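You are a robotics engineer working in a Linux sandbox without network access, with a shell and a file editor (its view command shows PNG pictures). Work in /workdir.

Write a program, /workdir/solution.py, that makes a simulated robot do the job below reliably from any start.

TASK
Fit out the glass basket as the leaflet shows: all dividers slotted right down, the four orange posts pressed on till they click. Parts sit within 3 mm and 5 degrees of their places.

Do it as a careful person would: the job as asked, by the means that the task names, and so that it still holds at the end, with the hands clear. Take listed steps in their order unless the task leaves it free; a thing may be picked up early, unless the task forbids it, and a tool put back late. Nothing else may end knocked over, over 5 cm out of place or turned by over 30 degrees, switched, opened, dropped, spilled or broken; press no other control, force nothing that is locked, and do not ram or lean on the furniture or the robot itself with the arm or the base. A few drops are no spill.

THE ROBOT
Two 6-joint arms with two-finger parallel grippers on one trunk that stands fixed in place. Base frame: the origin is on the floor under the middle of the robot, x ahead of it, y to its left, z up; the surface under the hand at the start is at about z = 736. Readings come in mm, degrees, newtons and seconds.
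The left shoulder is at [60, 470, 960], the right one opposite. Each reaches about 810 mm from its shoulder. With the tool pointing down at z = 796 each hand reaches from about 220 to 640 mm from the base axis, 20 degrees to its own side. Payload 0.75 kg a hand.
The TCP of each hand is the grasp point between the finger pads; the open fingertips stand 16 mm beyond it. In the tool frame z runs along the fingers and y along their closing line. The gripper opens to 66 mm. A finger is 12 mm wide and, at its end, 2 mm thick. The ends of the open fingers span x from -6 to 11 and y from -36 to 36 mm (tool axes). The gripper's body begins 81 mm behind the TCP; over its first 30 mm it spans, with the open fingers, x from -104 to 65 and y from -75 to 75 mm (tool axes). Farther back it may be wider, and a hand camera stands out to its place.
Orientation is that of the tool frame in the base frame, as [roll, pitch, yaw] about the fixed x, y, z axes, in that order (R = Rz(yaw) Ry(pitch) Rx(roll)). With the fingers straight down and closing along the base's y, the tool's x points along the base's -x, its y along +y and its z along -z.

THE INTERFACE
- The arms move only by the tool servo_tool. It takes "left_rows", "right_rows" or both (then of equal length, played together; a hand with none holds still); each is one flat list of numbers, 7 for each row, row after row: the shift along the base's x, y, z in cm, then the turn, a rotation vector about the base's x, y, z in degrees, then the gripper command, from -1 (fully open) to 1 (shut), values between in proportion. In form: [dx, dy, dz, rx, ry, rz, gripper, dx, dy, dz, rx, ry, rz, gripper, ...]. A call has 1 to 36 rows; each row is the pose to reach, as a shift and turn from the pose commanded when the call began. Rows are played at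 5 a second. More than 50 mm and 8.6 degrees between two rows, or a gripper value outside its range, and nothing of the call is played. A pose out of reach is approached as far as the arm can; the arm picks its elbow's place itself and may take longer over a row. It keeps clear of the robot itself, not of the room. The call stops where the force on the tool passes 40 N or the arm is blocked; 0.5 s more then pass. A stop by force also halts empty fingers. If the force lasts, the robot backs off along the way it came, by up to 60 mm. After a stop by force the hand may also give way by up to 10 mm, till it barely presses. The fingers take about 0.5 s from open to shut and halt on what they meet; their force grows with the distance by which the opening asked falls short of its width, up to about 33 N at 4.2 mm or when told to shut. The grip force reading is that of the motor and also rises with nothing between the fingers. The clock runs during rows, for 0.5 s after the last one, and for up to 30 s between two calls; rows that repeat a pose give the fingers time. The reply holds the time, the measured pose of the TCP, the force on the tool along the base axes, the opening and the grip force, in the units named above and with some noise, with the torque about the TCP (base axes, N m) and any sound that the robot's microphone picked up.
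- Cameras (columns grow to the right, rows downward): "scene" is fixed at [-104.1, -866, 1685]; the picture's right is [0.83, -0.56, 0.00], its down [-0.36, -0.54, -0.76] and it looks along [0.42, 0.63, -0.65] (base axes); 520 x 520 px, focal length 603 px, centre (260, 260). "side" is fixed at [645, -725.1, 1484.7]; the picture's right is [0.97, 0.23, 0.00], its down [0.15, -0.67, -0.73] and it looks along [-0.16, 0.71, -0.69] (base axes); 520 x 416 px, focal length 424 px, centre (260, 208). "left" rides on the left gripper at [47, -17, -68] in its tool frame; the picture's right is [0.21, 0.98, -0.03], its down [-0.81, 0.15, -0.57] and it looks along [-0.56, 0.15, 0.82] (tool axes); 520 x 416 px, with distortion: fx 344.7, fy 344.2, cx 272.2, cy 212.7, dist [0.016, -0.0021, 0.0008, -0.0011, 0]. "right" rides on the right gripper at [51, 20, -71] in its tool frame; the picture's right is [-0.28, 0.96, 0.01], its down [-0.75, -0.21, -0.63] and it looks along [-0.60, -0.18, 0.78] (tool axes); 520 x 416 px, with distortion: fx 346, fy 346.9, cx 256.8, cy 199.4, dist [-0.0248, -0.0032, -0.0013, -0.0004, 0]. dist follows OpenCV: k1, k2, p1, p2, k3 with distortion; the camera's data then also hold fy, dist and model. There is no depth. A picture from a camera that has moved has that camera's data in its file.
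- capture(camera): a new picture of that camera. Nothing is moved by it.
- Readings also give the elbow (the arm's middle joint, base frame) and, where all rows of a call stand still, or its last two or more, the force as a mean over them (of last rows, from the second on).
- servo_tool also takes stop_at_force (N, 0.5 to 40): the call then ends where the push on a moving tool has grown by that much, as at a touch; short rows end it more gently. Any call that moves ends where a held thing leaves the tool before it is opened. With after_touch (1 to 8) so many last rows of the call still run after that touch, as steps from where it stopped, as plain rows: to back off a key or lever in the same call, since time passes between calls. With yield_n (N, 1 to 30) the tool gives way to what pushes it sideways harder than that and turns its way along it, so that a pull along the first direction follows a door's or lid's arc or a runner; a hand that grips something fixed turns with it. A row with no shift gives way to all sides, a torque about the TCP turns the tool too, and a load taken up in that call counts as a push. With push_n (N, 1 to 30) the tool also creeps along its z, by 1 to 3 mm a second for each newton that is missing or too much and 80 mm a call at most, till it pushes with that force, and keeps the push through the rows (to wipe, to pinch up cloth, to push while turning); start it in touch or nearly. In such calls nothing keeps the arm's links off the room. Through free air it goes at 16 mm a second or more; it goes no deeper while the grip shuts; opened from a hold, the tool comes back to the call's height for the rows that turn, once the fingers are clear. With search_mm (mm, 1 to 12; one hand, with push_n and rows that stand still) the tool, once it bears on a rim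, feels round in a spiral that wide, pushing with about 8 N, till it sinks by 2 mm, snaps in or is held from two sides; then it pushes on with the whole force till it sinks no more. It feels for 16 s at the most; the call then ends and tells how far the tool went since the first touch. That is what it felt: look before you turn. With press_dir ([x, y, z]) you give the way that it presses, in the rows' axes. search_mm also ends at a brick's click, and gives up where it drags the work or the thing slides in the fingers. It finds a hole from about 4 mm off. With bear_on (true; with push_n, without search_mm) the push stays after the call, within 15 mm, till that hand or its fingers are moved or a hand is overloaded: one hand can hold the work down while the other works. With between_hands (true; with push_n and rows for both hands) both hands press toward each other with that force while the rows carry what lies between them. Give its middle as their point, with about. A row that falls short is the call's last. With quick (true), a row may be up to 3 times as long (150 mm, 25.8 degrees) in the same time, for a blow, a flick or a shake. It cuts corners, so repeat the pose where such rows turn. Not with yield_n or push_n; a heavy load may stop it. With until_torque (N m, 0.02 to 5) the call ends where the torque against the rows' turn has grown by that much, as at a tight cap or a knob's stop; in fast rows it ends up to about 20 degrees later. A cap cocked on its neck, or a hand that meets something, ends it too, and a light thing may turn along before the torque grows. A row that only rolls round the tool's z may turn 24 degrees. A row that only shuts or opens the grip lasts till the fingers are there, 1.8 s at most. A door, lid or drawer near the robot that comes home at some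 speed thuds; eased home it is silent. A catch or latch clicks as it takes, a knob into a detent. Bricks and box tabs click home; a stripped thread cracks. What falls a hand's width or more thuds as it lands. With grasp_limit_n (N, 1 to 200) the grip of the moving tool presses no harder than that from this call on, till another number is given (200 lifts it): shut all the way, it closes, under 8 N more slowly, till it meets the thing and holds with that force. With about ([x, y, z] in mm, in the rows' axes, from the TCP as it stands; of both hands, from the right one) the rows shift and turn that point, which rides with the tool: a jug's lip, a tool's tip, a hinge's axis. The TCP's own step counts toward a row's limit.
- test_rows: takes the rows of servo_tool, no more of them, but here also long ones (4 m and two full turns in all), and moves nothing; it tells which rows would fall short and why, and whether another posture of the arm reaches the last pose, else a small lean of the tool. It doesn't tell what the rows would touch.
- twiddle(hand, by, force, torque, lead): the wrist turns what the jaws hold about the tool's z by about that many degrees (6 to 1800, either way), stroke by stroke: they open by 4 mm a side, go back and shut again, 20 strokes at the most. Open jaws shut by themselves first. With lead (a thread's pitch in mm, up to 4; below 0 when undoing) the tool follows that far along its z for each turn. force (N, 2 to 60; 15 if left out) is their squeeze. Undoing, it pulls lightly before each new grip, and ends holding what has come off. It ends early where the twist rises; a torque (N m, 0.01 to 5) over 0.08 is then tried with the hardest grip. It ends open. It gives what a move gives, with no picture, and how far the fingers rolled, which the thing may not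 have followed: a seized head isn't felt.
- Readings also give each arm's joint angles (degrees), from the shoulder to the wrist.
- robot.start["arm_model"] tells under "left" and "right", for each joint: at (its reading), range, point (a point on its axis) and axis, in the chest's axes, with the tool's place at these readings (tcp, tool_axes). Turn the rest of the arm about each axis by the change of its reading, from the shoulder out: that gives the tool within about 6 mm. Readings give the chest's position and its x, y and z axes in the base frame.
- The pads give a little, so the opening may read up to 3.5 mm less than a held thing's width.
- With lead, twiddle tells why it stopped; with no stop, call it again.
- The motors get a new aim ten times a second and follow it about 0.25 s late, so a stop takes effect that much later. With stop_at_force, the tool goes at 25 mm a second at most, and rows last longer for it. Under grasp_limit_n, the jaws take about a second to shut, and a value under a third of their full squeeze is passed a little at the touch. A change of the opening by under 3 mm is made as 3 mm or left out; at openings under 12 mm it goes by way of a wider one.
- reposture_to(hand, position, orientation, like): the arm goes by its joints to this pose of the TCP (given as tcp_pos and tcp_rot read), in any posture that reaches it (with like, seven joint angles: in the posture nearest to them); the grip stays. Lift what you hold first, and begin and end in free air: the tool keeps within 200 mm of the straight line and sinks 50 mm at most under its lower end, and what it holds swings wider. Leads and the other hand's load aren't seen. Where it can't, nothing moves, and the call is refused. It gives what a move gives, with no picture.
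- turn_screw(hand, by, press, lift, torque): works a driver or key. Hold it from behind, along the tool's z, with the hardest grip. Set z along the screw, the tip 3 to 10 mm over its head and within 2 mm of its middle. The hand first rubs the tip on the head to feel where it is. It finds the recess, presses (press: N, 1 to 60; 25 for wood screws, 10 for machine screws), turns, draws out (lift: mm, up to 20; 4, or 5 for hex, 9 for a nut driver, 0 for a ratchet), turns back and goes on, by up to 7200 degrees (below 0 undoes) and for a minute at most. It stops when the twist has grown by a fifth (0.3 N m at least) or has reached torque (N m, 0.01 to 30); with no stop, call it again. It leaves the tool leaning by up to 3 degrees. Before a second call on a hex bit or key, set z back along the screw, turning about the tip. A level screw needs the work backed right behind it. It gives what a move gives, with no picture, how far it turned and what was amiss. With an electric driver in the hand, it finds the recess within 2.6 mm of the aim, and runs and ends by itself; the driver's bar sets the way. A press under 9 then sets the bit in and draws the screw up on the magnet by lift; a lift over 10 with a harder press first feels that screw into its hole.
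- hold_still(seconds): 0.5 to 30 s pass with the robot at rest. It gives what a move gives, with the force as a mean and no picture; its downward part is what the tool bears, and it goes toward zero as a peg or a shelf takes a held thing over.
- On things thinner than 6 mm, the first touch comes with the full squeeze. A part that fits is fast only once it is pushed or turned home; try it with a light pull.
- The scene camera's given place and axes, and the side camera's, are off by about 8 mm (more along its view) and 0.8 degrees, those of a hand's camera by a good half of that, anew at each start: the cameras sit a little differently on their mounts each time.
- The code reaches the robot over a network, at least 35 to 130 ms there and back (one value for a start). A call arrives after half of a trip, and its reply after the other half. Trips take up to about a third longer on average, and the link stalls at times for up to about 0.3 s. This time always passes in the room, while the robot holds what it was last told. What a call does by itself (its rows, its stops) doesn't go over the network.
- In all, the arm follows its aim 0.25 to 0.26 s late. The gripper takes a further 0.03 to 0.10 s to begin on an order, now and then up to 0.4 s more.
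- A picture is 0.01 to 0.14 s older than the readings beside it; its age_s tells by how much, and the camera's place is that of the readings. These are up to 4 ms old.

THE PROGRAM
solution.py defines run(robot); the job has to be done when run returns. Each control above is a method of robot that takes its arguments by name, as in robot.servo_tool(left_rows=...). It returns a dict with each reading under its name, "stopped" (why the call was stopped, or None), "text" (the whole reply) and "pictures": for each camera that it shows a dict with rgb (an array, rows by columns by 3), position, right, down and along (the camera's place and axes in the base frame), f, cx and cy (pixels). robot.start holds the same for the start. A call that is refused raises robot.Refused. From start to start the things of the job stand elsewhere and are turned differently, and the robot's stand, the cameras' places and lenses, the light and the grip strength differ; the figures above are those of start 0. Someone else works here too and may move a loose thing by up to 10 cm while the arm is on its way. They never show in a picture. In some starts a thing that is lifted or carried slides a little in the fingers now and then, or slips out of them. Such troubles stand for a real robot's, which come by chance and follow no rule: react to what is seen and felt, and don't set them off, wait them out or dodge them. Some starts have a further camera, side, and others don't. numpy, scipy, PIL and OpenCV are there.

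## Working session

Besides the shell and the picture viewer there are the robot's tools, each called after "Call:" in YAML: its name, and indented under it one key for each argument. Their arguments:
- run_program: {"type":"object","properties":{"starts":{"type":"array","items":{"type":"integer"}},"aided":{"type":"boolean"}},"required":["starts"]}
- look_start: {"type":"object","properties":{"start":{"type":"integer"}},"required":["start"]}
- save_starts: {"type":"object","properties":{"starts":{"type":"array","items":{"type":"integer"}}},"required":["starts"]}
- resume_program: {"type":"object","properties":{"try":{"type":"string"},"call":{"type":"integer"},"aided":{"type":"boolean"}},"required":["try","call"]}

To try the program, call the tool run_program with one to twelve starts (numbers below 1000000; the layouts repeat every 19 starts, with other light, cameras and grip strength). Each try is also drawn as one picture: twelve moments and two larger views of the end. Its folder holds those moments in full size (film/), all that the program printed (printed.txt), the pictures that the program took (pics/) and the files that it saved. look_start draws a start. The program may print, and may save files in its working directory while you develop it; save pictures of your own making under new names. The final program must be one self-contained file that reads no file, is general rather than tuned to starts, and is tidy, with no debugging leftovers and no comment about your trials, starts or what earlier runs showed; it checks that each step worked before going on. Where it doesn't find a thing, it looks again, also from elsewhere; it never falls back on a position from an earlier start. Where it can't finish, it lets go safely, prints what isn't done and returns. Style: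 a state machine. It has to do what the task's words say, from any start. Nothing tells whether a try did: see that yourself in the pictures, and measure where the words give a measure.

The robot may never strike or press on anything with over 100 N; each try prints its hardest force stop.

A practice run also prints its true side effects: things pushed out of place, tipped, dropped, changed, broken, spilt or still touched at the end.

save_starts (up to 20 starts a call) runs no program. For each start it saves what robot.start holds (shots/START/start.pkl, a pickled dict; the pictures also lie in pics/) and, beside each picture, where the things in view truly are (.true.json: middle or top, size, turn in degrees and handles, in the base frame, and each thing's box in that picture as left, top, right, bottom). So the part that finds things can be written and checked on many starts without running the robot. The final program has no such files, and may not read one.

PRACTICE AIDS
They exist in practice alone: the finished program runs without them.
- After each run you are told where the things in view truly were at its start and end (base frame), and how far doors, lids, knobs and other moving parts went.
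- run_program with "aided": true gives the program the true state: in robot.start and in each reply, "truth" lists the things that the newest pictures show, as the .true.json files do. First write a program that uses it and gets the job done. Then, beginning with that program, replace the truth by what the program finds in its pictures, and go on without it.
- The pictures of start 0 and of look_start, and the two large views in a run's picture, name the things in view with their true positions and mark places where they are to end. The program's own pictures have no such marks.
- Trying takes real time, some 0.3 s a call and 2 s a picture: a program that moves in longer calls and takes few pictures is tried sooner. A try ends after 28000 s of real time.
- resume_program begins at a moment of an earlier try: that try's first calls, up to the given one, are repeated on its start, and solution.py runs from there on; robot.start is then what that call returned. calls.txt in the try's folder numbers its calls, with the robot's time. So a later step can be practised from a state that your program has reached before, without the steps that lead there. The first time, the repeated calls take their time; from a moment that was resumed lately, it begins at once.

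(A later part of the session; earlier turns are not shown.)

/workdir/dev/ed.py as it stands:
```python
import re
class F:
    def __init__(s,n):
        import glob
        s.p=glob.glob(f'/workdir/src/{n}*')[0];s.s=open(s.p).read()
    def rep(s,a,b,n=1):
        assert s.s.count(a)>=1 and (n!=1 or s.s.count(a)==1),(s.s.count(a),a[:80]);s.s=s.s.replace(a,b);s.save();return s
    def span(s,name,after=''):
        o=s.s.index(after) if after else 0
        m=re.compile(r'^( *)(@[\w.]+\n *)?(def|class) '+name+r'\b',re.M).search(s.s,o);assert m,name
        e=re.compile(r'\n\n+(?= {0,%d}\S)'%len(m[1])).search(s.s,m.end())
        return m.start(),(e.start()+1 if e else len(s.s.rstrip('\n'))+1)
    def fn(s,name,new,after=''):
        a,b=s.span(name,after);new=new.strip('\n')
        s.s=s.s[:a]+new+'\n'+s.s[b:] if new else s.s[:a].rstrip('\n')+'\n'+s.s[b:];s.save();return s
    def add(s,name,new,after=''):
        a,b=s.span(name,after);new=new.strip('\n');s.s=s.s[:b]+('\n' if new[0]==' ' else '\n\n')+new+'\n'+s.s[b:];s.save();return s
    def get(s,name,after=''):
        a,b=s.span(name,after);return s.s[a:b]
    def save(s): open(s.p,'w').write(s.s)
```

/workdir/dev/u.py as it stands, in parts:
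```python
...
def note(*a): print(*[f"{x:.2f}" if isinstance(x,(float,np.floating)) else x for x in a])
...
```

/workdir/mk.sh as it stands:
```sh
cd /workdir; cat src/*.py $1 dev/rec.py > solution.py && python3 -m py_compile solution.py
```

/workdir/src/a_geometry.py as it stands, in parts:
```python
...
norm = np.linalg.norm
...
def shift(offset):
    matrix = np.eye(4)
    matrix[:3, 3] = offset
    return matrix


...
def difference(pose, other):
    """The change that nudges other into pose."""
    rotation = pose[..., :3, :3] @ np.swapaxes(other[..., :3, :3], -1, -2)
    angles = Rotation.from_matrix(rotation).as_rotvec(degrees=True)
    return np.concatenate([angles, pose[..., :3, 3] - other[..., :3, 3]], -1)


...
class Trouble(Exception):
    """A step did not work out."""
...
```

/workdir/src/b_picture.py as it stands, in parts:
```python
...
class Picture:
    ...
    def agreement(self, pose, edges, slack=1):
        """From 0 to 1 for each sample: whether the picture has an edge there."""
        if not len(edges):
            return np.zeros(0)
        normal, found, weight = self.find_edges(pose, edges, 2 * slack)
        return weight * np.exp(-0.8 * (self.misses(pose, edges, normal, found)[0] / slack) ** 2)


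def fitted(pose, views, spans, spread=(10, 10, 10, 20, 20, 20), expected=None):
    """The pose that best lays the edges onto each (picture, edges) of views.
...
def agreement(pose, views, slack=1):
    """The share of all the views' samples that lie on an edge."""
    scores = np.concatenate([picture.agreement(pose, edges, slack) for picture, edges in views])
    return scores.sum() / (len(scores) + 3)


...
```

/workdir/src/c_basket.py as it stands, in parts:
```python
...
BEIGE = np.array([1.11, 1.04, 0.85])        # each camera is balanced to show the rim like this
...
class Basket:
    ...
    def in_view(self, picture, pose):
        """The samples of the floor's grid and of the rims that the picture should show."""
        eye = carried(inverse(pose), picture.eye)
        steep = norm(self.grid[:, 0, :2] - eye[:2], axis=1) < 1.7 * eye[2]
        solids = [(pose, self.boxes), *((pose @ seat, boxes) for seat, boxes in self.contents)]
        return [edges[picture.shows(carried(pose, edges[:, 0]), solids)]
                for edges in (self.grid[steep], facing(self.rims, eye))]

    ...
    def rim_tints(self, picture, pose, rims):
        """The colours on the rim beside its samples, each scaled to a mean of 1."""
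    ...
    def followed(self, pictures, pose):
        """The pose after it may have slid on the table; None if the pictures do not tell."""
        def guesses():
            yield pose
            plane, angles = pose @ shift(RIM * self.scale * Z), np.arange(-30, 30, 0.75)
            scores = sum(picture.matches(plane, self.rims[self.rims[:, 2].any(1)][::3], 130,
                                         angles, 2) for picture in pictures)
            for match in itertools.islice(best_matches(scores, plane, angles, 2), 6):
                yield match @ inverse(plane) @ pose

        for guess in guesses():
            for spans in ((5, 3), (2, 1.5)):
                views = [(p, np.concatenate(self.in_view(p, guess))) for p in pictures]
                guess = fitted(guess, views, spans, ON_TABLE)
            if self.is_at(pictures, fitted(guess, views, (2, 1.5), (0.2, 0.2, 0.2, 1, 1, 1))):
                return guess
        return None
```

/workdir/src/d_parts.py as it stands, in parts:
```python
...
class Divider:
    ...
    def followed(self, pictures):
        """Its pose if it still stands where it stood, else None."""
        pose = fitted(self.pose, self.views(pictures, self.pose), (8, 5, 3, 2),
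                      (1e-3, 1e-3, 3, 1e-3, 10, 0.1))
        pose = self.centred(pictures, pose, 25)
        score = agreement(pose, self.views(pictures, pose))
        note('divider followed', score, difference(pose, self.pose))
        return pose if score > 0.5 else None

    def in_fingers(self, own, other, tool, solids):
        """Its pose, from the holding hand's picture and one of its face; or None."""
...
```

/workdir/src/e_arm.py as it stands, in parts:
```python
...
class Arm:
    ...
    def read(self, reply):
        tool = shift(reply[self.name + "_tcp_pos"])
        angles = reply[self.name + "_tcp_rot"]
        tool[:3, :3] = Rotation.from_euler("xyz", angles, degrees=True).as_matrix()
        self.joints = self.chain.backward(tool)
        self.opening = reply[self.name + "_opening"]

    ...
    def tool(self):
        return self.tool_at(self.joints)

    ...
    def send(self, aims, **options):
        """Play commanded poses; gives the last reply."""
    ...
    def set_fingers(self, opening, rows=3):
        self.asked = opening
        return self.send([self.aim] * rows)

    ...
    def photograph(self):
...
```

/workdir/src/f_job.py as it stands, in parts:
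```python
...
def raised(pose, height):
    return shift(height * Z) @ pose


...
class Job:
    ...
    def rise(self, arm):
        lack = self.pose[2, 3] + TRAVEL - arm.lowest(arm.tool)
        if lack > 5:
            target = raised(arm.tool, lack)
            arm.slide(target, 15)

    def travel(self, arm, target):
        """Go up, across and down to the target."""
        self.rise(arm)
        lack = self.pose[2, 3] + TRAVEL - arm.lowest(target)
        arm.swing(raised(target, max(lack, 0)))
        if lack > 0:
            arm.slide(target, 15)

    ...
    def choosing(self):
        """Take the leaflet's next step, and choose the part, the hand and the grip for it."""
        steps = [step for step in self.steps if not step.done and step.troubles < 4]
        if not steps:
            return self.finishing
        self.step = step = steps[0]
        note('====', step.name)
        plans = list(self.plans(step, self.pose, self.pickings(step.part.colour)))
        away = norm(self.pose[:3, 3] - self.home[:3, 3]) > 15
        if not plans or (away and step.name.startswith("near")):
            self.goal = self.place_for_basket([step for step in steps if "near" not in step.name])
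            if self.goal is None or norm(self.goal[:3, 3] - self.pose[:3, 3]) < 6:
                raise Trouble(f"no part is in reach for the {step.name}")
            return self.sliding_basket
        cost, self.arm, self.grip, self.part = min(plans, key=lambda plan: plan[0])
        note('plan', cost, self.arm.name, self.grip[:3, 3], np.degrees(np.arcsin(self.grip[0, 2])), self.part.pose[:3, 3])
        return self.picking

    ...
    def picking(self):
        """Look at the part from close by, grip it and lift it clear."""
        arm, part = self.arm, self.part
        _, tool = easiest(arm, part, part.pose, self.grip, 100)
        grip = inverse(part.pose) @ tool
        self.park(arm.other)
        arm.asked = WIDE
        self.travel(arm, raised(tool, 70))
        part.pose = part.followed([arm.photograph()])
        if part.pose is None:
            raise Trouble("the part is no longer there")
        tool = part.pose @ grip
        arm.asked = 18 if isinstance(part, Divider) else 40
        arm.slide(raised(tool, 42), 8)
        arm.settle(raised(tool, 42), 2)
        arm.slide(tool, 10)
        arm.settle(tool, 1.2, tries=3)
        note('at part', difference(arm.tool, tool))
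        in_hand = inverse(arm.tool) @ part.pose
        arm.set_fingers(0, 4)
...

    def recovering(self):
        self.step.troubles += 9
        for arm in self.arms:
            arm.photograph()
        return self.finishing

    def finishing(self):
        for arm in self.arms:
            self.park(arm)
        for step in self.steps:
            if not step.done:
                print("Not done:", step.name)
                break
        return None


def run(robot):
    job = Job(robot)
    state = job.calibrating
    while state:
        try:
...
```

View /workdir/v/a.png

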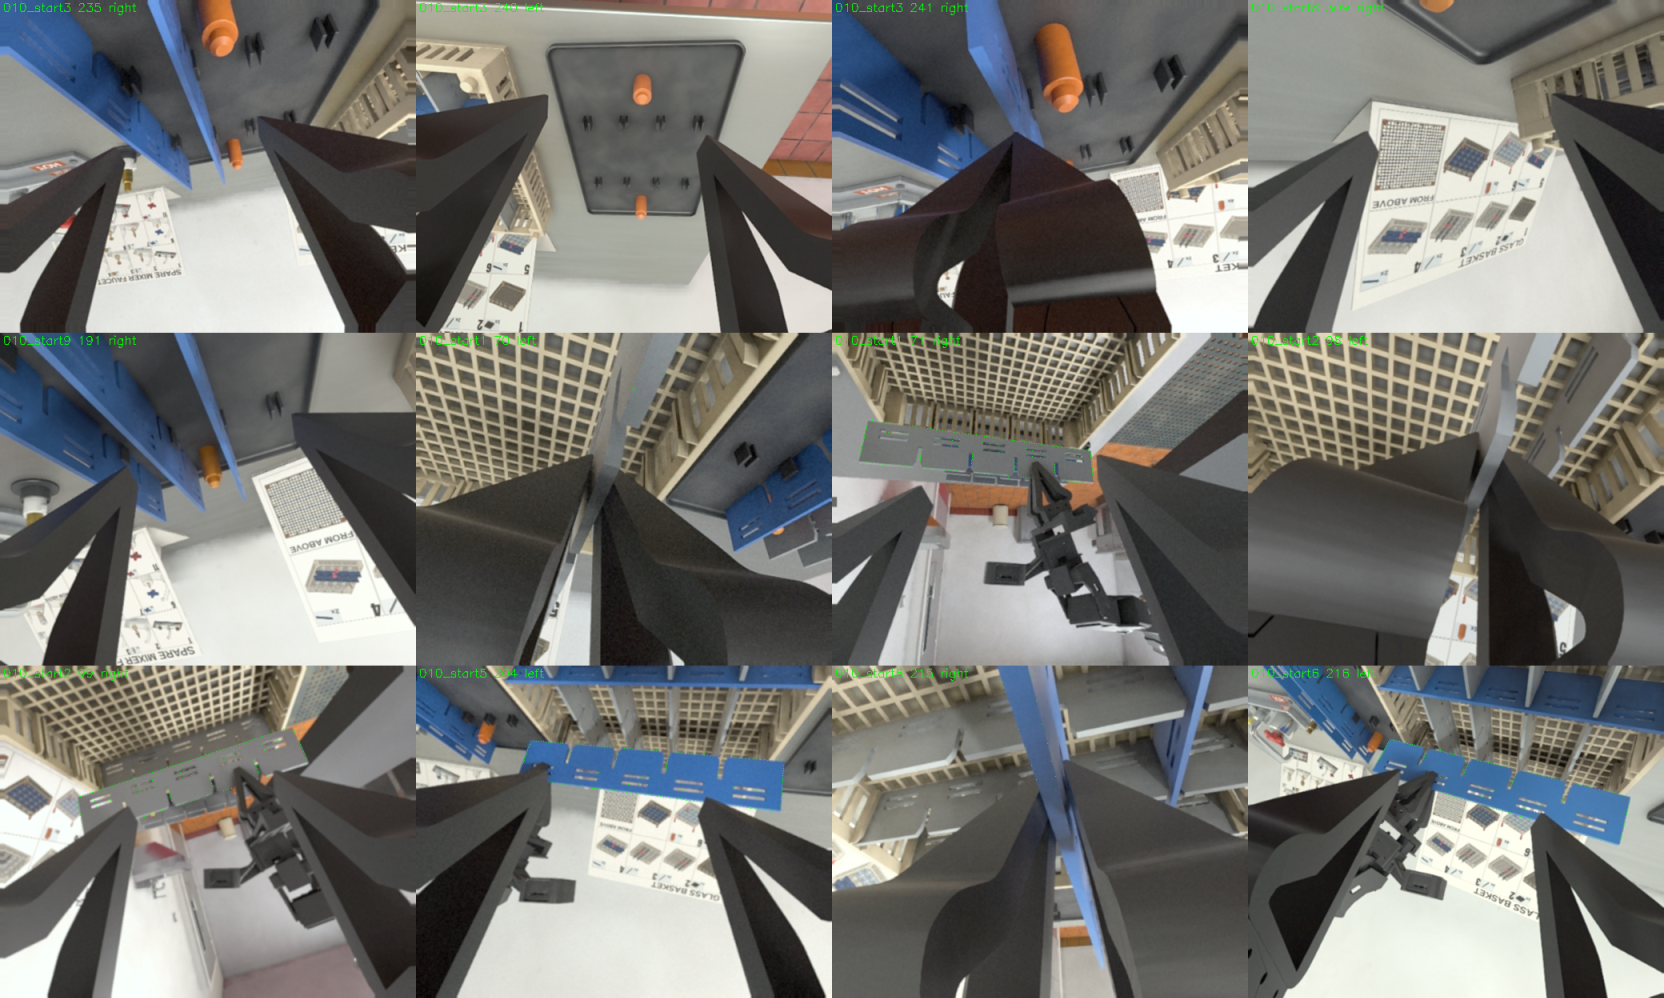

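```bash
cd /workdir && echo "followed:"; grep -h 'divider followed' runs/0{08,09,10}*/notes.txt | awk '{printf "%s ",$4}'; echo; echo post; grep -h 'post followed' runs/0{08,09,10}*/notes.txt | awk '{printf "%s ",$4}'; echo; python3 - <<'E'
import glob,re,numpy as np
np.set_printoptions(precision=2,suppress=True,linewidth=200)
for key in ('corners','entered','over slot','down','seated','post off','on peg','over peg','pressed','basket'):
    R=[]
    for f in glob.glob('runs/0[01][09]*/notes.txt'):
        for l in open(f):
            if '] '+key+' ' in l: R.append([float(x) for x in re.findall(r'-?\d+\.\d*',l)])
    R=np.array(R);print(key,len(R));print(' min',R.min(0));print(' med',np.median(R,0));print(' max',R.max(0))
E
grep -h '^\[.*real' runs/010*/notes.txt
```

```text
followed:
0.79 0.80 0.79 0.69 0.77 0.77 0.80 0.79 0.76 0.76 0.74 0.76 0.60 0.57 0.67 0.71 0.77 0.78 0.63 0.60 0.62 0.60 0.94 0.73 0.69 0.85 0.89 0.96 0.88 0.68 0.69 0.72 0.73 0.83 0.79 0.77 0.83 0.72 0.76 0.78 0.81 0.78 0.78 0.64 0.58 0.87 0.89 0.88 0.89 0.69 0.67 0.81 0.75 0.78 0.81 0.81 0.80 0.54 0.48 
post
[0.89] [0.7] [0.94] [0.8] [0.96] [0.92] [0.96] [0.96] [0.94] [0.25] 
corners 46
 min [-1.47 -2.58 43.26 -2.35 -1.58 30.62]
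 med [ 0.18  0.23 48.16  0.18  0.07 47.11]
 max [ 1.11  1.31 59.68  1.1   1.33 52.79]
entered 47
 min [-0.48 -0.4  -0.32 -1.06 -1.42 -2.9 ]
 med [ 0.    0.13  0.03 -0.04  0.1  -0.07]
 max [0.36 0.5  0.22 1.87 1.08 2.48]
over slot 47
 min [-0.27 -0.33 -0.36 -1.17 -0.96 -1.45]
 med [ 0.03  0.01  0.    0.08  0.02 -0.17]
 max [0.23 0.27 0.23 1.31 0.86 1.43]
down 46
 min [-0.47 -0.25 -0.44 -1.24 -1.62 -1.13 -8.8  -5.3   1.3 ]
 med [-0.04 -0.04 -0.01  0.4  -0.16 -0.24  0.15  0.15  5.65]
 max [ 0.29  0.43  0.29  1.47  1.6   1.86  2.4   3.4  15.  ]
seated 46
 min [ 0.73 -0.   -0.21 -0.09 -0.   -0.82 -1.2 ]
 med [ 0.86  0.   -0.01  0.    0.   -0.37 -0.08]
 max [ 0.94 -0.    0.17  0.16 -0.    0.52  1.05]
post off 23
 min [-1.45 -1.89 -0.73 -2.2  -3.    0.42]
 med [-0.08 -0.15 -0.15 -0.15 -0.3   2.2 ]
 max [ 0.8   1.13  1.86  1.55  0.69 10.61]
on peg 9
 min [-0.35 -1.64 -0.26 -0.07 -1.14  0.23 -1.7  -3.    3.7 ]
 med [ 0.02 -0.26  0.01  0.71  0.29  3.2  -0.3  -0.2   7.4 ]
 max [ 0.58  0.18  0.56  4.32  1.75 15.21  2.5   1.7  10.9 ]
over peg 9
 min [-0.14 -0.33 -0.04 -0.54 -0.51 -1.59]
 med [ 0.11  0.09  0.06 -0.11 -0.04 -0.23]
 max [0.23 0.26 0.2  0.55 0.6  1.31]
pressed 23
 min [-0.98 -1.25 -0.76 -1.9  -3.48 -0.76]
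 med [ 0.04 -0.24 -0.19  0.01 -0.37  1.39]
 max [0.67 0.72 1.72 2.72 1.44 8.67]
basket 154
 min [ -0.27 -68.55  -4.74]
 med [0.   0.01 0.02]
 max [ 0.74 68.04  5.02]
[76] real 135.80 cpu 28.35
[104] real 155.31 cpu 26.52
[244] real 306.68 cpu 31.17
[81] real 131.80 cpu 25.50
[209] real 302.36 cpu 30.83
[221] real 297.65 cpu 29.77
[313] real 425.99 cpu 31.98
[195] real 273.42 cpu 31.33
```

```bash
cd /workdir && python3 - <<'E'
import glob,re,numpy as np
for f in sorted(glob.glob('runs/0[01][09]*/notes.txt')):
    L=open(f).read().split('\n')
    for i,l in enumerate(L):
        v=[float(x) for x in re.findall(r'-?\d+\.\d*',l)]
        if '] corners' in l and abs(v[2]-v[5])>7: print(f[5:15],*[x[:110] for x in L[i-6:i+2]],sep='\n   ')
        if '] basket' in l and max(map(abs,v))>2.5: print(f[5:15],l)
E
```

```text
009_start0 [385] basket [ 0.74 -0.63  4.85]
009_start7 [362] basket [-0.03 68.04  5.02]
009_start7 [382] basket [ -0.07 -68.55  -4.74]
010_start2
   [79] in fingers [0.54 0.32 0.55] 224 4 [-0.01  1.57  0.07  0.97 -0.07 -0.23]
   [79] in fingers [0.72 0.67 0.57] 215 4 [ 0.03  4.73 -0.02  1.79  0.07 -7.8 ]
   [79] in fingers [0.43 0.55 0.11] 218 6 [ -0.02   0.11   0.03  -0.35  -0.17 -19.53]
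   [79] in fingers [0.48 0.3  0.17] 199 8 [-0.02  8.9  -0.08  4.56  0.14 -0.93]
   [79] in fingers [0.28 0.35 0.  ] 234 6 [ -0.    20.2   -0.01  -1.63  -0.03 -48.65]
   [79] basket [-0.13 -0.32  0.36]
   [79] corners [-1.11 -2.58 59.68 -2.35 -1.58 30.62]
   [80] down [-0.18 -0.12  0.14  1.47 -0.87 -0.05] [1.4, -0.7, 1.3]
```

```bash
cd /workdir && python3 - <<'E'
exec(open('dev/ed.py').read())
c=F('c')
c.fn('is_at','''
    def is_at(self, pictures, pose, expected):
        """Whether the grid and beige rims are where the pose has them.

        A pose that is not the expected one needs the rims of both directions.
        """
        groups = []
        for picture in pictures:
            grid, rims = self.in_view(picture, pose)
            beige = norm(self.rim_tints(picture, pose, rims) - BEIGE, axis=1) < 0.11
            scores = picture.agreement(pose, rims) * beige
            lengthwise = np.abs(rims[:, 1, 0]) > 0.5
            groups.append([picture.agreement(pose, grid), scores[lengthwise], scores[~lengthwise]])
        grid, *rims = (np.concatenate(group) for group in zip(*groups))
        if expected:
            rims = [np.concatenate(rims)]
        if not expected or rims[0].sum() / (len(rims[0]) + 10) < 0.62: note('is_at', [(len(g), round(float(g.mean()), 2)) for g in (grid, *rims) if len(g)])
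        return (grid.sum() > 0.5 * len(grid) - 20
                and all(scores.sum() > 0.45 * (len(scores) + 10) for scores in rims))
''')
c.rep('''            if self.is_at(pictures, fitted(guess, views, (2, 1.5), (0.2, 0.2, 0.2, 1, 1, 1))):
''','''            loose = fitted(guess, views, (2, 1.5), (0.2, 0.2, 0.2, 1, 1, 1))
            if self.is_at(pictures, loose, norm(difference(guess, pose) * [3, 3, 3, 1, 1, 1]) < 7):
''')
d=F('d')
d.rep("        return pose if score > 0.5 else None\n\n    def in_fingers","        return pose if score > 0.42 else None\n\n    def in_fingers")
f=F('f')
f.rep("        self.travel(arm, raised(tool, 70))\n        part.pose = part.followed([arm.photograph()])\n        if part.pose is None:\n            raise Trouble(\"the part is no longer there\")\n",
"        self.travel(arm, tool @ shift(70 / tool[2, 2] * Z))\n        pose = part.followed([arm.photograph()])\n        if pose is None:\n            raise Trouble(\"the part is no longer there\")\n        part.pose = pose\n")
f.fn('recovering','''
    def recovering(self):
        self.step.troubles += 1
        if self.step.troubles > 2:
            return self.finishing
        self.arms[0].robot.capture(camera="scene")
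        for arm in self.arms:
            arm.send([arm.aim] * 3)
            arm.photograph()
            if arm.opening < 1.2:
                arm.load = None
            if arm.load is None:
                arm.set_fingers(max(arm.asked, 18))
            self.rise(arm)
        for arm in self.arms:
            if arm.load is not None:
                self.arm = arm
                return self.carrying
        return self.surveying
''')
f.rep("step.troubles < 4","step.troubles < 9")
E
sh mk.sh
```

```text
(no output)
```

Call:
run_program:
  starts: [10,11,12,13,14,15,16,17,18,20,21,3]
  aided: true

```text
start 10: the program ran to its end; ended at 691 s after 415 calls; force stops 0; side effects: none; picture: runs/011_start10/film.png
truly, at the start (base frame, mm): beige glass basket middle [536.0, 30.0, 788.0], turned -98.0 degrees; grey divider middle [600.0, 447.0, 779.0], turned 167.0 degrees; blue divider middle [520.0, -233.0, 779.0], turned 176.0 degrees; grey divider middle [588.0, 393.0, 779.0], turned 167.0 degrees; blue divider middle [515.0, -303.0, 779.0], turned -180.0 degrees; grey divider middle [575.0, 339.0, 779.0], turned 167.0 degrees; blue divider middle [515.0, -358.0, 779.0], turned 0.0 degrees; grey divider middle [563.0, 284.0, 779.0], turned 167.0 degrees; blue divider middle [515.0, -414.0, 779.0], turned 0.0 degrees; orange stacking post middle [456.0, 395.0, 773.0], turned -98.0 degrees; orange stacking post middle [386.0, -331.0, 773.0], turned -90.0 degrees; orange stacking post middle [707.0, 337.0, 773.0], turned -15.0 degrees; orange stacking post middle [644.0, -330.0, 773.0], turned -54.0 degrees; black drain tray middle [515.0, -330.0, 757.0], turned -90.0 degrees
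truly, at the end (base frame, mm): beige glass basket middle [526.0, 28.0, 788.0], turned -97.0 degrees; grey divider middle [513.0, -75.0, 784.0], turned -7.0 degrees; blue divider middle [424.0, 42.0, 784.0], turned -97.0 degrees; grey divider middle [522.0, -6.0, 784.0], turned 173.0 degrees; blue divider middle [492.0, 33.0, 784.0], turned -97.0 degrees; grey divider middle [531.0, 63.0, 784.0], turned 173.0 degrees; blue divider middle [560.0, 24.0, 784.0], turned 83.0 degrees; grey divider middle [540.0, 131.0, 784.0], turned 173.0 degrees; blue divider middle [630.0, 16.0, 784.0], turned 83.0 degrees; orange stacking post middle [382.0, 214.0, 843.0], turned -45.0 degrees; orange stacking post middle [340.0, -116.0, 843.0], turned -143.0 degrees; orange stacking post middle [712.0, 172.0, 843.0], turned -22.0 degrees; orange stacking post middle [670.0, -158.0, 843.0], turned -1.0 degrees; black drain tray middle [515.0, -331.0, 757.0], turned -90.0 degrees; black drain tray middle [582.0, 366.0, 757.0], turned -103.0 degrees; new white cartridge middle [585.0, -512.0, 781.0], turned -96.0 degrees

start 11: the program ran to its end; ended at 695 s after 428 calls; force stops 0; side effects: none; picture: runs/011_start11/film.png
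truly, at the start (base frame, mm): beige glass basket middle [500.0, 9.0, 774.0], turned -79.0 degrees; grey divider middle [403.0, 425.0, 766.0], turned -171.0 degrees; blue divider middle [480.0, -296.0, 766.0], turned -171.0 degrees; grey divider middle [406.0, 386.0, 766.0], turned -176.0 degrees; blue divider middle [481.0, -333.0, 766.0], turned -171.0 degrees; grey divider middle [419.0, 319.0, 766.0], turned -171.0 degrees; blue divider middle [498.0, -402.0, 766.0], turned -171.0 degrees; grey divider middle [427.0, 266.0, 766.0], turned -171.0 degrees; blue divider middle [506.0, -455.0, 766.0], turned 1.0 degrees; orange stacking post middle [303.0, 336.0, 760.0], turned 72.0 degrees; orange stacking post middle [384.0, -391.0, 760.0], turned 169.0 degrees; orange stacking post middle [538.0, 364.0, 760.0], turned -109.0 degrees; orange stacking post middle [632.0, -335.0, 760.0], turned 78.0 degrees; black drain tray middle [415.0, 346.0, 744.0], turned -81.0 degrees; black drain tray middle [493.0, -375.0, 744.0], turned -81.0 degrees
truly, at the end (base frame, mm): beige glass basket middle [499.0, 8.0, 774.0], turned -79.0 degrees; grey divider middle [518.0, -90.0, 770.0], turned 11.0 degrees; blue divider middle [401.0, -11.0, 770.0], turned -79.0 degrees; grey divider middle [506.0, -25.0, 770.0], turned 11.0 degrees; blue divider middle [467.0, 2.0, 770.0], turned -79.0 degrees; grey divider middle [493.0, 41.0, 770.0], turned -169.0 degrees; blue divider middle [532.0, 15.0, 770.0], turned -79.0 degrees; grey divider middle [480.0, 106.0, 770.0], turned -169.0 degrees; blue divider middle [598.0, 27.0, 770.0], turned 101.0 degrees; orange stacking post middle [311.0, 134.0, 827.0], turned 149.0 degrees; orange stacking post middle [373.0, -180.0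, 827.0], turned -180.0 degrees; orange stacking post middle [625.0, 196.0, 827.0], turned -158.0 degrees; orange stacking post middle [687.0, -118.0, 827.0], turned 75.0 degrees; black drain tray middle [415.0, 346.0, 744.0], turned -82.0 degrees; black drain tray middle [493.0, -376.0, 744.0], turned -81.0 degrees; new white cartridge middle [615.0, -511.0, 769.0], turned -82.0 degrees

start 12: the program ran to its end; ended at 679 s after 431 calls; force stops 0; side effects: none; picture: runs/011_start12/film.png
truly, at the start (base frame, mm): beige glass basket middle [463.0, 25.0, 777.0], turned -76.0 degrees; grey divider middle [423.0, 418.0, 769.0], turned -169.0 degrees; blue divider middle [536.0, -245.0, 769.0], turned -163.0 degrees; grey divider middle [429.0, 379.0, 769.0], turned -169.0 degrees; blue divider middle [548.0, -281.0, 769.0], turned -165.0 degrees; grey divider middle [440.0, 326.0, 769.0], turned -169.0 degrees; blue divider middle [563.0, -333.0, 769.0], turned -165.0 degrees; grey divider middle [449.0, 288.0, 769.0], turned -165.0 degrees; blue divider middle [585.0, -396.0, 769.0], turned -166.0 degrees; orange stacking post middle [311.0, 328.0, 763.0], turned 3.0 degrees; orange stacking post middle [444.0, -340.0, 763.0], turned -107.0 degrees; orange stacking post middle [558.0, 377.0, 763.0], turned -27.0 degrees; orange stacking post middle [666.0, -276.0, 763.0], turned 180.0 degrees; black drain tray middle [434.0, 352.0, 747.0], turned -79.0 degrees; black drain tray middle [556.0, -307.0, 747.0], turned -75.0 degrees
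truly, at the end (base frame, mm): beige glass basket middle [460.0, 25.0, 777.0], turned -76.0 degrees; grey divider middle [485.0, -74.0, 773.0], turned 14.0 degrees; blue divider middle [362.0, -1.0, 773.0], turned -76.0 degrees; grey divider middle [469.0, -8.0, 773.0], turned -166.0 degrees; blue divider middle [428.0, 16.0, 773.0], turned -76.0 degrees; grey divider middle [453.0, 57.0, 773.0], turned -166.0 degrees; blue divider middle [494.0, 32.0, 773.0], turned -76.0 degrees; grey divider middle [436.0, 122.0, 773.0], turned -166.0 degrees; blue divider middle [559.0, 49.0, 773.0], turned -76.0 degrees; orange stacking post middle [264.0, 143.0, 830.0], turned -49.0 degrees; orange stacking post middle [342.0, -171.0, 830.0], turned -64.0 degrees; orange stacking post middle [579.0, 221.0, 830.0], turned -15.0 degrees; orange stacking post middle [657.0, -94.0, 830.0], turned 162.0 degrees; black drain tray middle [434.0, 353.0, 747.0], turned -79.0 degrees; black drain tray middle [556.0, -307.0, 747.0], turned -74.0 degrees; new white cartridge middle [647.0, -475.0, 771.0], turned -79.0 degrees

start 13: the program ran to its end; ended at 804 s after 470 calls; force stops 0; side effects: none; picture: runs/011_start13/film.png
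truly, at the start (base frame, mm): beige glass basket middle [482.0, -137.0, 792.0], turned -97.0 degrees; grey divider middle [541.0, 271.0, 783.0], turned 172.0 degrees; blue divider middle [464.0, -412.0, 783.0], turned 175.0 degrees; grey divider middle [459.0, -467.0, 783.0], turned 176.0 degrees; blue divider middle [533.0, 216.0, 783.0], turned 172.0 degrees; grey divider middle [455.0, -523.0, 783.0], turned -4.0 degrees; blue divider middle [525.0, 161.0, 783.0], turned -8.0 degrees; grey divider middle [521.0, 124.0, 783.0], turned 176.0 degrees; blue divider middle [447.0, -573.0, 783.0], turned 180.0 degrees; orange stacking post middle [394.0, 206.0, 777.0], turned -52.0 degrees; orange stacking post middle [328.0, -485.0, 777.0], turned -129.0 degrees; orange stacking post middle [668.0, 169.0, 777.0], turned -9.0 degrees; orange stacking post middle [586.0, -506.0, 777.0], turned 69.0 degrees; black drain tray middle [529.0, 188.0, 760.0], turned -98.0 degrees; black drain tray middle [457.0, -495.0, 760.0], turned -95.0 degrees
truly, at the end (base frame, mm): beige glass basket middle [474.0, -140.0, 792.0], turned -98.0 degrees; grey divider middle [460.0, -243.0, 787.0], turned -8.0 degrees; blue divider middle [372.0, -126.0, 787.0], turned -98.0 degrees; grey divider middle [479.0, -105.0, 787.0], turned 172.0 degrees; blue divider middle [577.0, -154.0, 787.0], turned 82.0 degrees; grey divider middle [470.0, -174.0, 787.0], turned -8.0 degrees; blue divider middle [509.0, -144.0, 787.0], turned -98.0 degrees; grey divider middle [489.0, -37.0, 787.0], turned 172.0 degrees; blue divider middle [440.0, -134.0, 787.0], turned -98.0 degrees; orange stacking post middle [332.0, 47.0, 846.0], turned 1.0 degrees; orange stacking post middle [287.0,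 -282.0, 846.0], turned -109.0 degrees; orange stacking post middle [661.0, 2.0, 846.0], turned -47.0 degrees; orange stacking post middle [616.0, -327.0, 846.0], turned 61.0 degrees; black drain tray middle [457.0, -495.0, 760.0], turned -95.0 degrees; black drain tray middle [529.0, 188.0, 760.0], turned -98.0 degrees; new white cartridge middle [492.0, -668.0, 785.0], turned -100.0 degrees
picking: the part is no longer there

start 14: the program ran to its end; ended at 623 s after 378 calls; force stops 0; side effects: none; picture: runs/011_start14/film.png
truly, at the start (base frame, mm): beige glass basket middle [485.0, 3.0, 773.0], turned -91.0 degrees; grey divider middle [480.0, -265.0, 765.0], turned 174.0 degrees; blue divider middle [471.0, 448.0, 765.0], turned 175.0 degrees; grey divider middle [466.0, 397.0, 765.0], turned 175.0 degrees; blue divider middle [457.0, 294.0, 765.0], turned 175.0 degrees; grey divider middle [462.0, 346.0, 765.0], turned 175.0 degrees; blue divider middle [469.0, -353.0, 765.0], turned 174.0 degrees; grey divider middle [475.0, -302.0, 765.0], turned 173.0 degrees; blue divider middle [467.0, -421.0, 765.0], turned 178.0 degrees; orange stacking post middle [345.0, 382.0, 759.0], turned -163.0 degrees; orange stacking post middle [354.0, -314.0, 759.0], turned 131.0 degrees; orange stacking post middle [565.0, 362.0, 759.0], turned -19.0 degrees; orange stacking post middle [591.0, -341.0, 759.0], turned 154.0 degrees; black drain tray middle [464.0, 371.0, 744.0], turned -95.0 degrees; black drain tray middle [472.0, -328.0, 744.0], turned -96.0 degrees
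truly, at the end (base frame, mm): beige glass basket middle [483.0, 3.0, 773.0], turned -90.0 degrees; grey divider middle [483.0, -29.0, 769.0], turned 179.0 degrees; blue divider middle [579.0, 2.0, 769.0], turned 89.0 degrees; grey divider middle [484.0, 35.0, 769.0], turned 179.0 degrees; blue divider middle [388.0, 3.0, 769.0], turned 90.0 degrees; grey divider middle [485.0, 99.0, 769.0], turned 179.0 degrees; blue divider middle [451.0, 3.0, 769.0], turned -90.0 degrees; grey divider middle [483.0, -93.0, 769.0], turned 179.0 degrees; blue divider middle [516.0, 3.0, 769.0], turned -90.0 degrees; orange stacking post middle [331.0, 158.0, 823.0], turned 132.0 degrees; orange stacking post middle [328.0, -150.0, 823.0], turned 178.0 degrees; orange stacking post middle [638.0, 155.0, 823.0], turned -81.0 degrees; orange stacking post middle [636.0, -152.0, 823.0], turned -162.0 degrees; black drain tray middle [464.0, 371.0, 744.0], turned -95.0 degrees; black drain tray middle [473.0, -328.0, 744.0], turned -96.0 degrees; new white cartridge middle [554.0, -522.0, 769.0], turned -90.0 degrees

start 15: the program ran to its end; ended at 721 s after 442 calls; force stops 0; side effects: none; picture: runs/011_start15/film.png
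truly, at the start (base frame, mm): beige glass basket middle [477.0, 148.0, 780.0], turned -80.0 degrees; grey divider middle [371.0, 530.0, 772.0], turned -178.0 degrees; blue divider middle [512.0, -128.0, 772.0], turned -164.0 degrees; grey divider middle [381.0, 477.0, 772.0], turned -170.0 degrees; blue divider middle [535.0, -196.0, 772.0], turned -166.0 degrees; grey divider middle [390.0, 425.0, 772.0], turned -170.0 degrees; blue divider middle [548.0, -248.0, 772.0], turned -166.0 degrees; grey divider middle [401.0, 359.0, 772.0], turned -169.0 degrees; blue divider middle [564.0, -316.0, 772.0], turned -170.0 degrees; orange stacking post middle [264.0, 428.0, 766.0], turned 106.0 degrees; orange stacking post middle [421.0, -253.0, 766.0], turned 144.0 degrees; orange stacking post middle [493.0, 470.0, 766.0], turned -28.0 degrees; orange stacking post middle [662.0, -191.0, 766.0], turned 34.0 degrees; black drain tray middle [541.0, -222.0, 750.0], turned -76.0 degrees; black drain tray middle [385.0, 451.0, 750.0], turned -80.0 degrees
truly, at the end (base frame, mm): beige glass basket middle [473.0, 147.0, 780.0], turned -80.0 degrees; grey divider middle [490.0, 49.0, 776.0], turned -170.0 degrees; blue divider middle [375.0, 130.0, 776.0], turned -80.0 degrees; grey divider middle [479.0, 114.0, 776.0], turned -170.0 degrees; blue divider middle [440.0, 141.0, 776.0], turned -80.0 degrees; grey divider middle [467.0, 180.0, 776.0], turned -170.0 degrees; blue divider middle [506.0, 152.0, 776.0], turned -80.0 degrees; grey divider middle [456.0, 245.0, 776.0], turned -170.0 degrees; blue divider middle [571.0, 164.0, 776.0], turned -80.0 degrees; orange stacking post middle [658.0, 17.0, 832.0], turned -20.0 degrees; orange stacking post middle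 [421.0, -254.0, 766.0], turned 145.0 degrees; orange stacking post middle [602.0, 332.0, 832.0], turned -7.0 degrees; orange stacking post middle [661.0, -192.0, 766.0], turned 34.0 degrees; black drain tray middle [385.0, 451.0, 750.0], turned -80.0 degrees; black drain tray middle [541.0, -223.0, 750.0], turned -75.0 degrees; new white cartridge middle [687.0, -347.0, 775.0], turned -77.0 degrees
choosing: no part is in reach for the near left post
choosing: no part is in reach for the near left post
choosing: no part is in reach for the near left post
Not done: near left post

start 16: the program ran to its end; ended at 657 s after 416 calls; force stops 0; side effects: none; picture: runs/011_start16/film.png
truly, at the start (base frame, mm): beige glass basket middle [523.0, -12.0, 789.0], turned -82.0 degrees; grey divider middle [520.0, -337.0, 781.0], turned 17.0 degrees; blue divider middle [380.0, 391.0, 781.0], turned -171.0 degrees; grey divider middle [388.0, 338.0, 781.0], turned -171.0 degrees; blue divider middle [501.0, -273.0, 781.0], turned 19.0 degrees; grey divider middle [397.0, 286.0, 781.0], turned -171.0 degrees; blue divider middle [535.0, -388.0, 781.0], turned -163.0 degrees; grey divider middle [551.0, -439.0, 781.0], turned -163.0 degrees; blue divider middle [406.0, 246.0, 781.0], turned -172.0 degrees; orange stacking post middle [282.0, 293.0, 775.0], turned -70.0 degrees; orange stacking post middle [385.0, -406.0, 775.0], turned 136.0 degrees; orange stacking post middle [514.0, 332.0, 775.0], turned -32.0 degrees; orange stacking post middle [645.0, -326.0, 775.0], turned 53.0 degrees; black drain tray middle [527.0, -362.0, 759.0], turned -73.0 degrees; black drain tray middle [393.0, 312.0, 759.0], turned -81.0 degrees; new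 white cartridge middle [657.0, -501.0, 784.0], turned -77.0 degrees
truly, at the end (base frame, mm): beige glass basket middle [521.0, -12.0, 789.0], turned -82.0 degrees; grey divider middle [525.0, -44.0, 785.0], turned 8.0 degrees; blue divider middle [554.0, -7.0, 785.0], turned 98.0 degrees; grey divider middle [517.0, 21.0, 785.0], turned -172.0 degrees; blue divider middle [489.0, -17.0, 785.0], turned 98.0 degrees; grey divider middle [508.0, 86.0, 785.0], turned -172.0 degrees; blue divider middle [619.0, 1.0, 785.0], turned -82.0 degrees; grey divider middle [534.0, -110.0, 785.0], turned -172.0 degrees; blue divider middle [423.0, -25.0, 785.0], turned 98.0 degrees; orange stacking post middle [342.0, 124.0, 841.0], turned 13.0 degrees; orange stacking post middle [385.0, -190.0, 841.0], turned -112.0 degrees; orange stacking post middle [657.0, 166.0, 841.0], turned 9.0 degrees; orange stacking post middle [699.0, -148.0, 841.0], turned 32.0 degrees; black drain tray middle [392.0, 313.0, 759.0], turned -81.0 degrees; black drain tray middle [527.0, -362.0, 759.0], turned -73.0 degrees; new white cartridge middle [657.0, -501.0, 784.0], turned -77.0 degrees

start 17: the program ran to its end; ended at 667 s after 393 calls; force stops 0; side effects: none; picture: runs/011_start17/film.png
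truly, at the start (base frame, mm): beige glass basket middle [452.0, -24.0, 785.0], turned -85.0 degrees; grey divider middle [459.0, 433.0, 777.0], turned -171.0 degrees; blue divider middle [486.0, -285.0, 777.0], turned -167.0 degrees; grey divider middle [465.0, 408.0, 777.0], turned -171.0 degrees; blue divider middle [492.0, -336.0, 777.0], turned -171.0 degrees; grey divider middle [472.0, 344.0, 777.0], turned -171.0 degrees; blue divider middle [506.0, -399.0, 777.0], turned -171.0 degrees; grey divider middle [480.0, 293.0, 777.0], turned 19.0 degrees; blue divider middle [514.0, -449.0, 777.0], turned -171.0 degrees; orange stacking post middle [346.0, 358.0, 771.0], turned 27.0 degrees; orange stacking post middle [386.0, -391.0, 771.0], turned -25.0 degrees; orange stacking post middle [584.0, 387.0, 771.0], turned 95.0 degrees; orange stacking post middle [618.0, -356.0, 771.0], turned -148.0 degrees; black drain tray middle [502.0, -374.0, 756.0], turned -81.0 degrees
truly, at the end (base frame, mm): beige glass basket middle [449.0, -23.0, 785.0], turned -86.0 degrees; grey divider middle [457.0, -117.0, 781.0], turned 4.0 degrees; blue divider middle [355.0, -30.0, 781.0], turned -86.0 degrees; grey divider middle [452.0, -54.0, 781.0], turned -176.0 degrees; blue divider middle [418.0, -25.0, 781.0], turned -86.0 degrees; grey divider middle [447.0, 9.0, 781.0], turned -176.0 degrees; blue divider middle [481.0, -20.0, 781.0], turned -86.0 degrees; grey divider middle [442.0, 71.0, 781.0], turned 4.0 degrees; blue divider middle [544.0, -15.0, 781.0], turned -86.0 degrees; orange stacking post middle [287.0, 117.0, 834.0], turned 74.0 degrees; orange stacking post middle [310.0, -185.0, 834.0], turned -95.0 degrees; orange stacking post middle [588.0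, 140.0, 834.0], turned 114.0 degrees; orange stacking post middle [612.0, -162.0, 834.0], turned -158.0 degrees; black drain tray middle [468.0, 369.0, 756.0], turned -81.0 degrees; black drain tray middle [502.0, -374.0, 756.0], turned -81.0 degrees; new white cartridge middle [599.0, -511.0, 782.0], turned -86.0 degrees

start 18: the program ran to its end; ended at 651 s after 403 calls; force stops 0; side effects: none; picture: runs/011_start18/film.png
truly, at the start (base frame, mm): beige glass basket middle [451.0, -9.0, 777.0], turned -171.0 degrees; grey divider middle [458.0, 408.0, 769.0], turned 14.0 degrees; blue divider middle [526.0, -264.0, 769.0], turned -169.0 degrees; grey divider middle [464.0, 371.0, 769.0], turned -172.0 degrees; blue divider middle [536.0, -318.0, 769.0], turned -169.0 degrees; grey divider middle [468.0, 297.0, 769.0], turned -175.0 degrees; blue divider middle [547.0, -373.0, 769.0], turned -169.0 degrees; grey divider middle [477.0, 229.0, 769.0], turned -173.0 degrees; blue divider middle [557.0, -428.0, 769.0], turned -169.0 degrees; orange stacking post middle [327.0, 315.0, 762.0], turned -1.0 degrees; orange stacking post middle [415.0, -370.0, 762.0], turned -93.0 degrees; orange stacking post middle [576.0, 334.0, 762.0], turned -162.0 degrees; orange stacking post middle [680.0, -321.0, 762.0], turned -61.0 degrees; black drain tray middle [466.0, 325.0, 746.0], turned -85.0 degrees
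truly, at the end (base frame, mm): beige glass basket middle [449.0, -8.0, 777.0], turned -171.0 degrees; grey divider middle [465.0, -111.0, 773.0], turned -171.0 degrees; blue divider middle [347.0, -25.0, 773.0], turned -81.0 degrees; grey divider middle [454.0, -43.0, 773.0], turned -171.0 degrees; blue divider middle [414.0, -14.0, 773.0], turned -81.0 degrees; grey divider middle [443.0, 25.0, 773.0], turned -171.0 degrees; blue divider middle [482.0, -3.0, 773.0], turned -81.0 degrees; grey divider middle [433.0, 94.0, 773.0], turned -171.0 degrees; blue divider middle [552.0, 8.0, 773.0], turned -81.0 degrees; orange stacking post middle [258.0, 130.0, 832.0], turned 81.0 degrees; orange stacking post middle [310.0, -198.0, 832.0], turned 50.0 degrees; orange stacking post middle [587.0, 182.0, 832.0], turned -136.0 degrees; orange stacking post middle [639.0, -147.0, 832.0], turned -96.0 degrees; black drain tray middle [466.0, 325.0, 746.0], turned -85.0 degrees; black drain tray middle [542.0, -346.0, 746.0], turned -79.0 degrees; new white cartridge middle [652.0, -488.0, 770.0], turned -82.0 degrees

start 20: the program ran to its end; ended at 700 s after 443 calls; force stops 0; side effects: none; picture: runs/011_start20/film.png
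truly, at the start (base frame, mm): beige glass basket middle [532.0, -30.0, 789.0], turned -105.0 degrees; grey divider middle [570.0, 358.0, 781.0], turned 164.0 degrees; blue divider middle [542.0, 261.0, 781.0], turned 165.0 degrees; grey divider middle [556.0, 310.0, 781.0], turned 164.0 degrees; blue divider middle [414.0, -303.0, 781.0], turned 175.0 degrees; grey divider middle [416.0, -267.0, 781.0], turned -4.0 degrees; blue divider middle [410.0, -353.0, 781.0], turned 175.0 degrees; grey divider middle [529.0, 213.0, 781.0], turned 164.0 degrees; blue divider middle [406.0, -403.0, 781.0], turned 175.0 degrees; orange stacking post middle [438.0, 317.0, 775.0], turned 41.0 degrees; orange stacking post middle [313.0, -318.0, 775.0], turned 29.0 degrees; orange stacking post middle [661.0, 254.0, 775.0], turned 21.0 degrees; orange stacking post middle [542.0, -339.0, 775.0], turned -31.0 degrees; black drain tray middle [412.0, -328.0, 760.0], turned -95.0 degrees; black drain tray middle [549.0, 286.0, 760.0], turned -106.0 degrees
truly, at the end (base frame, mm): beige glass basket middle [524.0, -23.0, 789.0], turned -104.0 degrees; grey divider middle [500.0, -113.0, 785.0], turned -14.0 degrees; blue divider middle [614.0, -46.0, 785.0], turned 76.0 degrees; grey divider middle [531.0, 7.0, 785.0], turned 166.0 degrees; blue divider middle [433.0, 0.0, 785.0], turned -104.0 degrees; grey divider middle [516.0, -53.0, 785.0], turned -14.0 degrees; blue divider middle [493.0, -16.0, 785.0], turned -104.0 degrees; grey divider middle [546.0, 68.0, 785.0], turned 166.0 degrees; blue divider middle [554.0, -30.0, 785.0], turned -104.0 degrees; orange stacking post middle [415.0, 158.0, 838.0], turned -50.0 degrees; orange stacking post middle [342.0, -132.0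, 838.0], turned -43.0 degrees; orange stacking post middle [705.0, 85.0, 838.0], turned -23.0 degrees; orange stacking post middle [632.0, -205.0, 838.0], turned 29.0 degrees; black drain tray middle [412.0, -327.0, 760.0], turned -95.0 degrees; new white cartridge middle [465.0, -577.0, 786.0], turned -102.0 degrees; black drain tray middle [549.0, 286.0, 760.0], turned -106.0 degrees

start 21: the program ran to its end; ended at 736 s after 451 calls; force stops 0; side effects: none; picture: runs/011_start21/film.png
truly, at the start (base frame, mm): beige glass basket middle [469.0, -5.0, 775.0], turned -78.0 degrees; grey divider middle [411.0, 424.0, 766.0], turned -176.0 degrees; blue divider middle [559.0, -220.0, 766.0], turned -166.0 degrees; grey divider middle [415.0, 368.0, 766.0], turned -176.0 degrees; blue divider middle [575.0, -275.0, 766.0], turned -164.0 degrees; grey divider middle [419.0, 313.0, 766.0], turned -176.0 degrees; blue divider middle [590.0, -362.0, 766.0], turned -163.0 degrees; grey divider middle [422.0, 258.0, 766.0], turned -176.0 degrees; blue divider middle [603.0, -394.0, 766.0], turned -164.0 degrees; orange stacking post middle [288.0, 332.0, 760.0], turned -158.0 degrees; orange stacking post middle [468.0, -348.0, 760.0], turned -14.0 degrees; orange stacking post middle [545.0, 350.0, 760.0], turned -116.0 degrees; orange stacking post middle [703.0, -299.0, 760.0], turned -149.0 degrees; black drain tray middle [417.0, 341.0, 744.0], turned -86.0 degrees; leaflet middle [769.0, 167.0, 856.0], turned -76.0 degrees; black drain tray middle [580.0, -313.0, 744.0], turned -74.0 degrees
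truly, at the end (base frame, mm): beige glass basket middle [465.0, -6.0, 775.0], turned -78.0 degrees; grey divider middle [487.0, -107.0, 771.0], turned 12.0 degrees; blue divider middle [364.0, -28.0, 771.0], turned -78.0 degrees; grey divider middle [472.0, -40.0, 771.0], turned 12.0 degrees; blue divider middle [431.0, -13.0, 771.0], turned -78.0 degrees; grey divider middle [458.0, 28.0, 771.0], turned -168.0 degrees; blue divider middle [499.0, 2.0, 771.0], turned -78.0 degrees; grey divider middle [444.0, 95.0, 771.0], turned -168.0 degrees; blue divider middle [567.0, 15.0, 771.0], turned -78.0 degrees; orange stacking post middle [269.0, 122.0, 829.0], turned 79.0 degrees; orange stacking post middle [337.0, -202.0, 829.0], turned -3.0 degrees; orange stacking post middle [593.0, 191.0, 829.0], turned -107.0 degrees; orange stacking post middle [662.0, -134.0, 829.0], turned -93.0 degrees; black drain tray middle [416.0, 341.0, 744.0], turned -86.0 degrees; black drain tray middle [580.0, -314.0, 744.0], turned -74.0 degrees; new white cartridge middle [668.0, -489.0, 768.0], turned -78.0 degrees

start 3: the program ran to its end; ended at 689 s after 442 calls; force stops 0; side effects: none; picture: runs/011_start3/film.png
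truly, at the start (base frame, mm): beige glass basket middle [548.0, 9.0, 791.0], turned -95.0 degrees; grey divider middle [556.0, 462.0, 782.0], turned -169.0 degrees; blue divider middle [534.0, -253.0, 782.0], turned 176.0 degrees; grey divider middle [557.0, 406.0, 782.0], turned -179.0 degrees; blue divider middle [531.0, -308.0, 782.0], turned 176.0 degrees; grey divider middle [558.0, 350.0, 782.0], turned -179.0 degrees; blue divider middle [527.0, -364.0, 782.0], turned 176.0 degrees; grey divider middle [559.0, 294.0, 782.0], turned -179.0 degrees; blue divider middle [522.0, -431.0, 782.0], turned 177.0 degrees; orange stacking post middle [428.0, 375.0, 776.0], turned 138.0 degrees; orange stacking post middle [413.0, -330.0, 776.0], turned 114.0 degrees; orange stacking post middle [687.0, 380.0, 776.0], turned -92.0 degrees; orange stacking post middle [658.0, -345.0, 776.0], turned 58.0 degrees; black drain tray middle [529.0, -336.0, 759.0], turned -94.0 degrees; black drain tray middle [558.0, 378.0, 759.0], turned -89.0 degrees
truly, at the end (base frame, mm): beige glass basket middle [535.0, 6.0, 791.0], turned -95.0 degrees; grey divider middle [527.0, -98.0, 786.0], turned -4.0 degrees; blue divider middle [432.0, 14.0, 786.0], turned -95.0 degrees; grey divider middle [533.0, -28.0, 786.0], turned 176.0 degrees; blue divider middle [501.0, 9.0, 786.0], turned -95.0 degrees; grey divider middle [538.0, 41.0, 786.0], turned 176.0 degrees; blue divider middle [570.0, 4.0, 786.0], turned -95.0 degrees; grey divider middle [544.0, 110.0, 786.0], turned 176.0 degrees; blue divider middle [639.0, -2.0, 786.0], turned -95.0 degrees; orange stacking post middle [383.0, 185.0, 845.0], turned 133.0 degrees; orange stacking post middle [356.0, -147.0, 845.0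], turned 170.0 degrees; orange stacking post middle [714.0, 158.0, 845.0], turned -95.0 degrees; orange stacking post middle [688.0, -173.0, 845.0], turned 100.0 degrees; black drain tray middle [529.0, -336.0, 759.0], turned -94.0 degrees; black drain tray middle [558.0, 378.0, 759.0], turned -89.0 degrees; new white cartridge middle [608.0, -517.0, 784.0], turned -93.0 degrees
```

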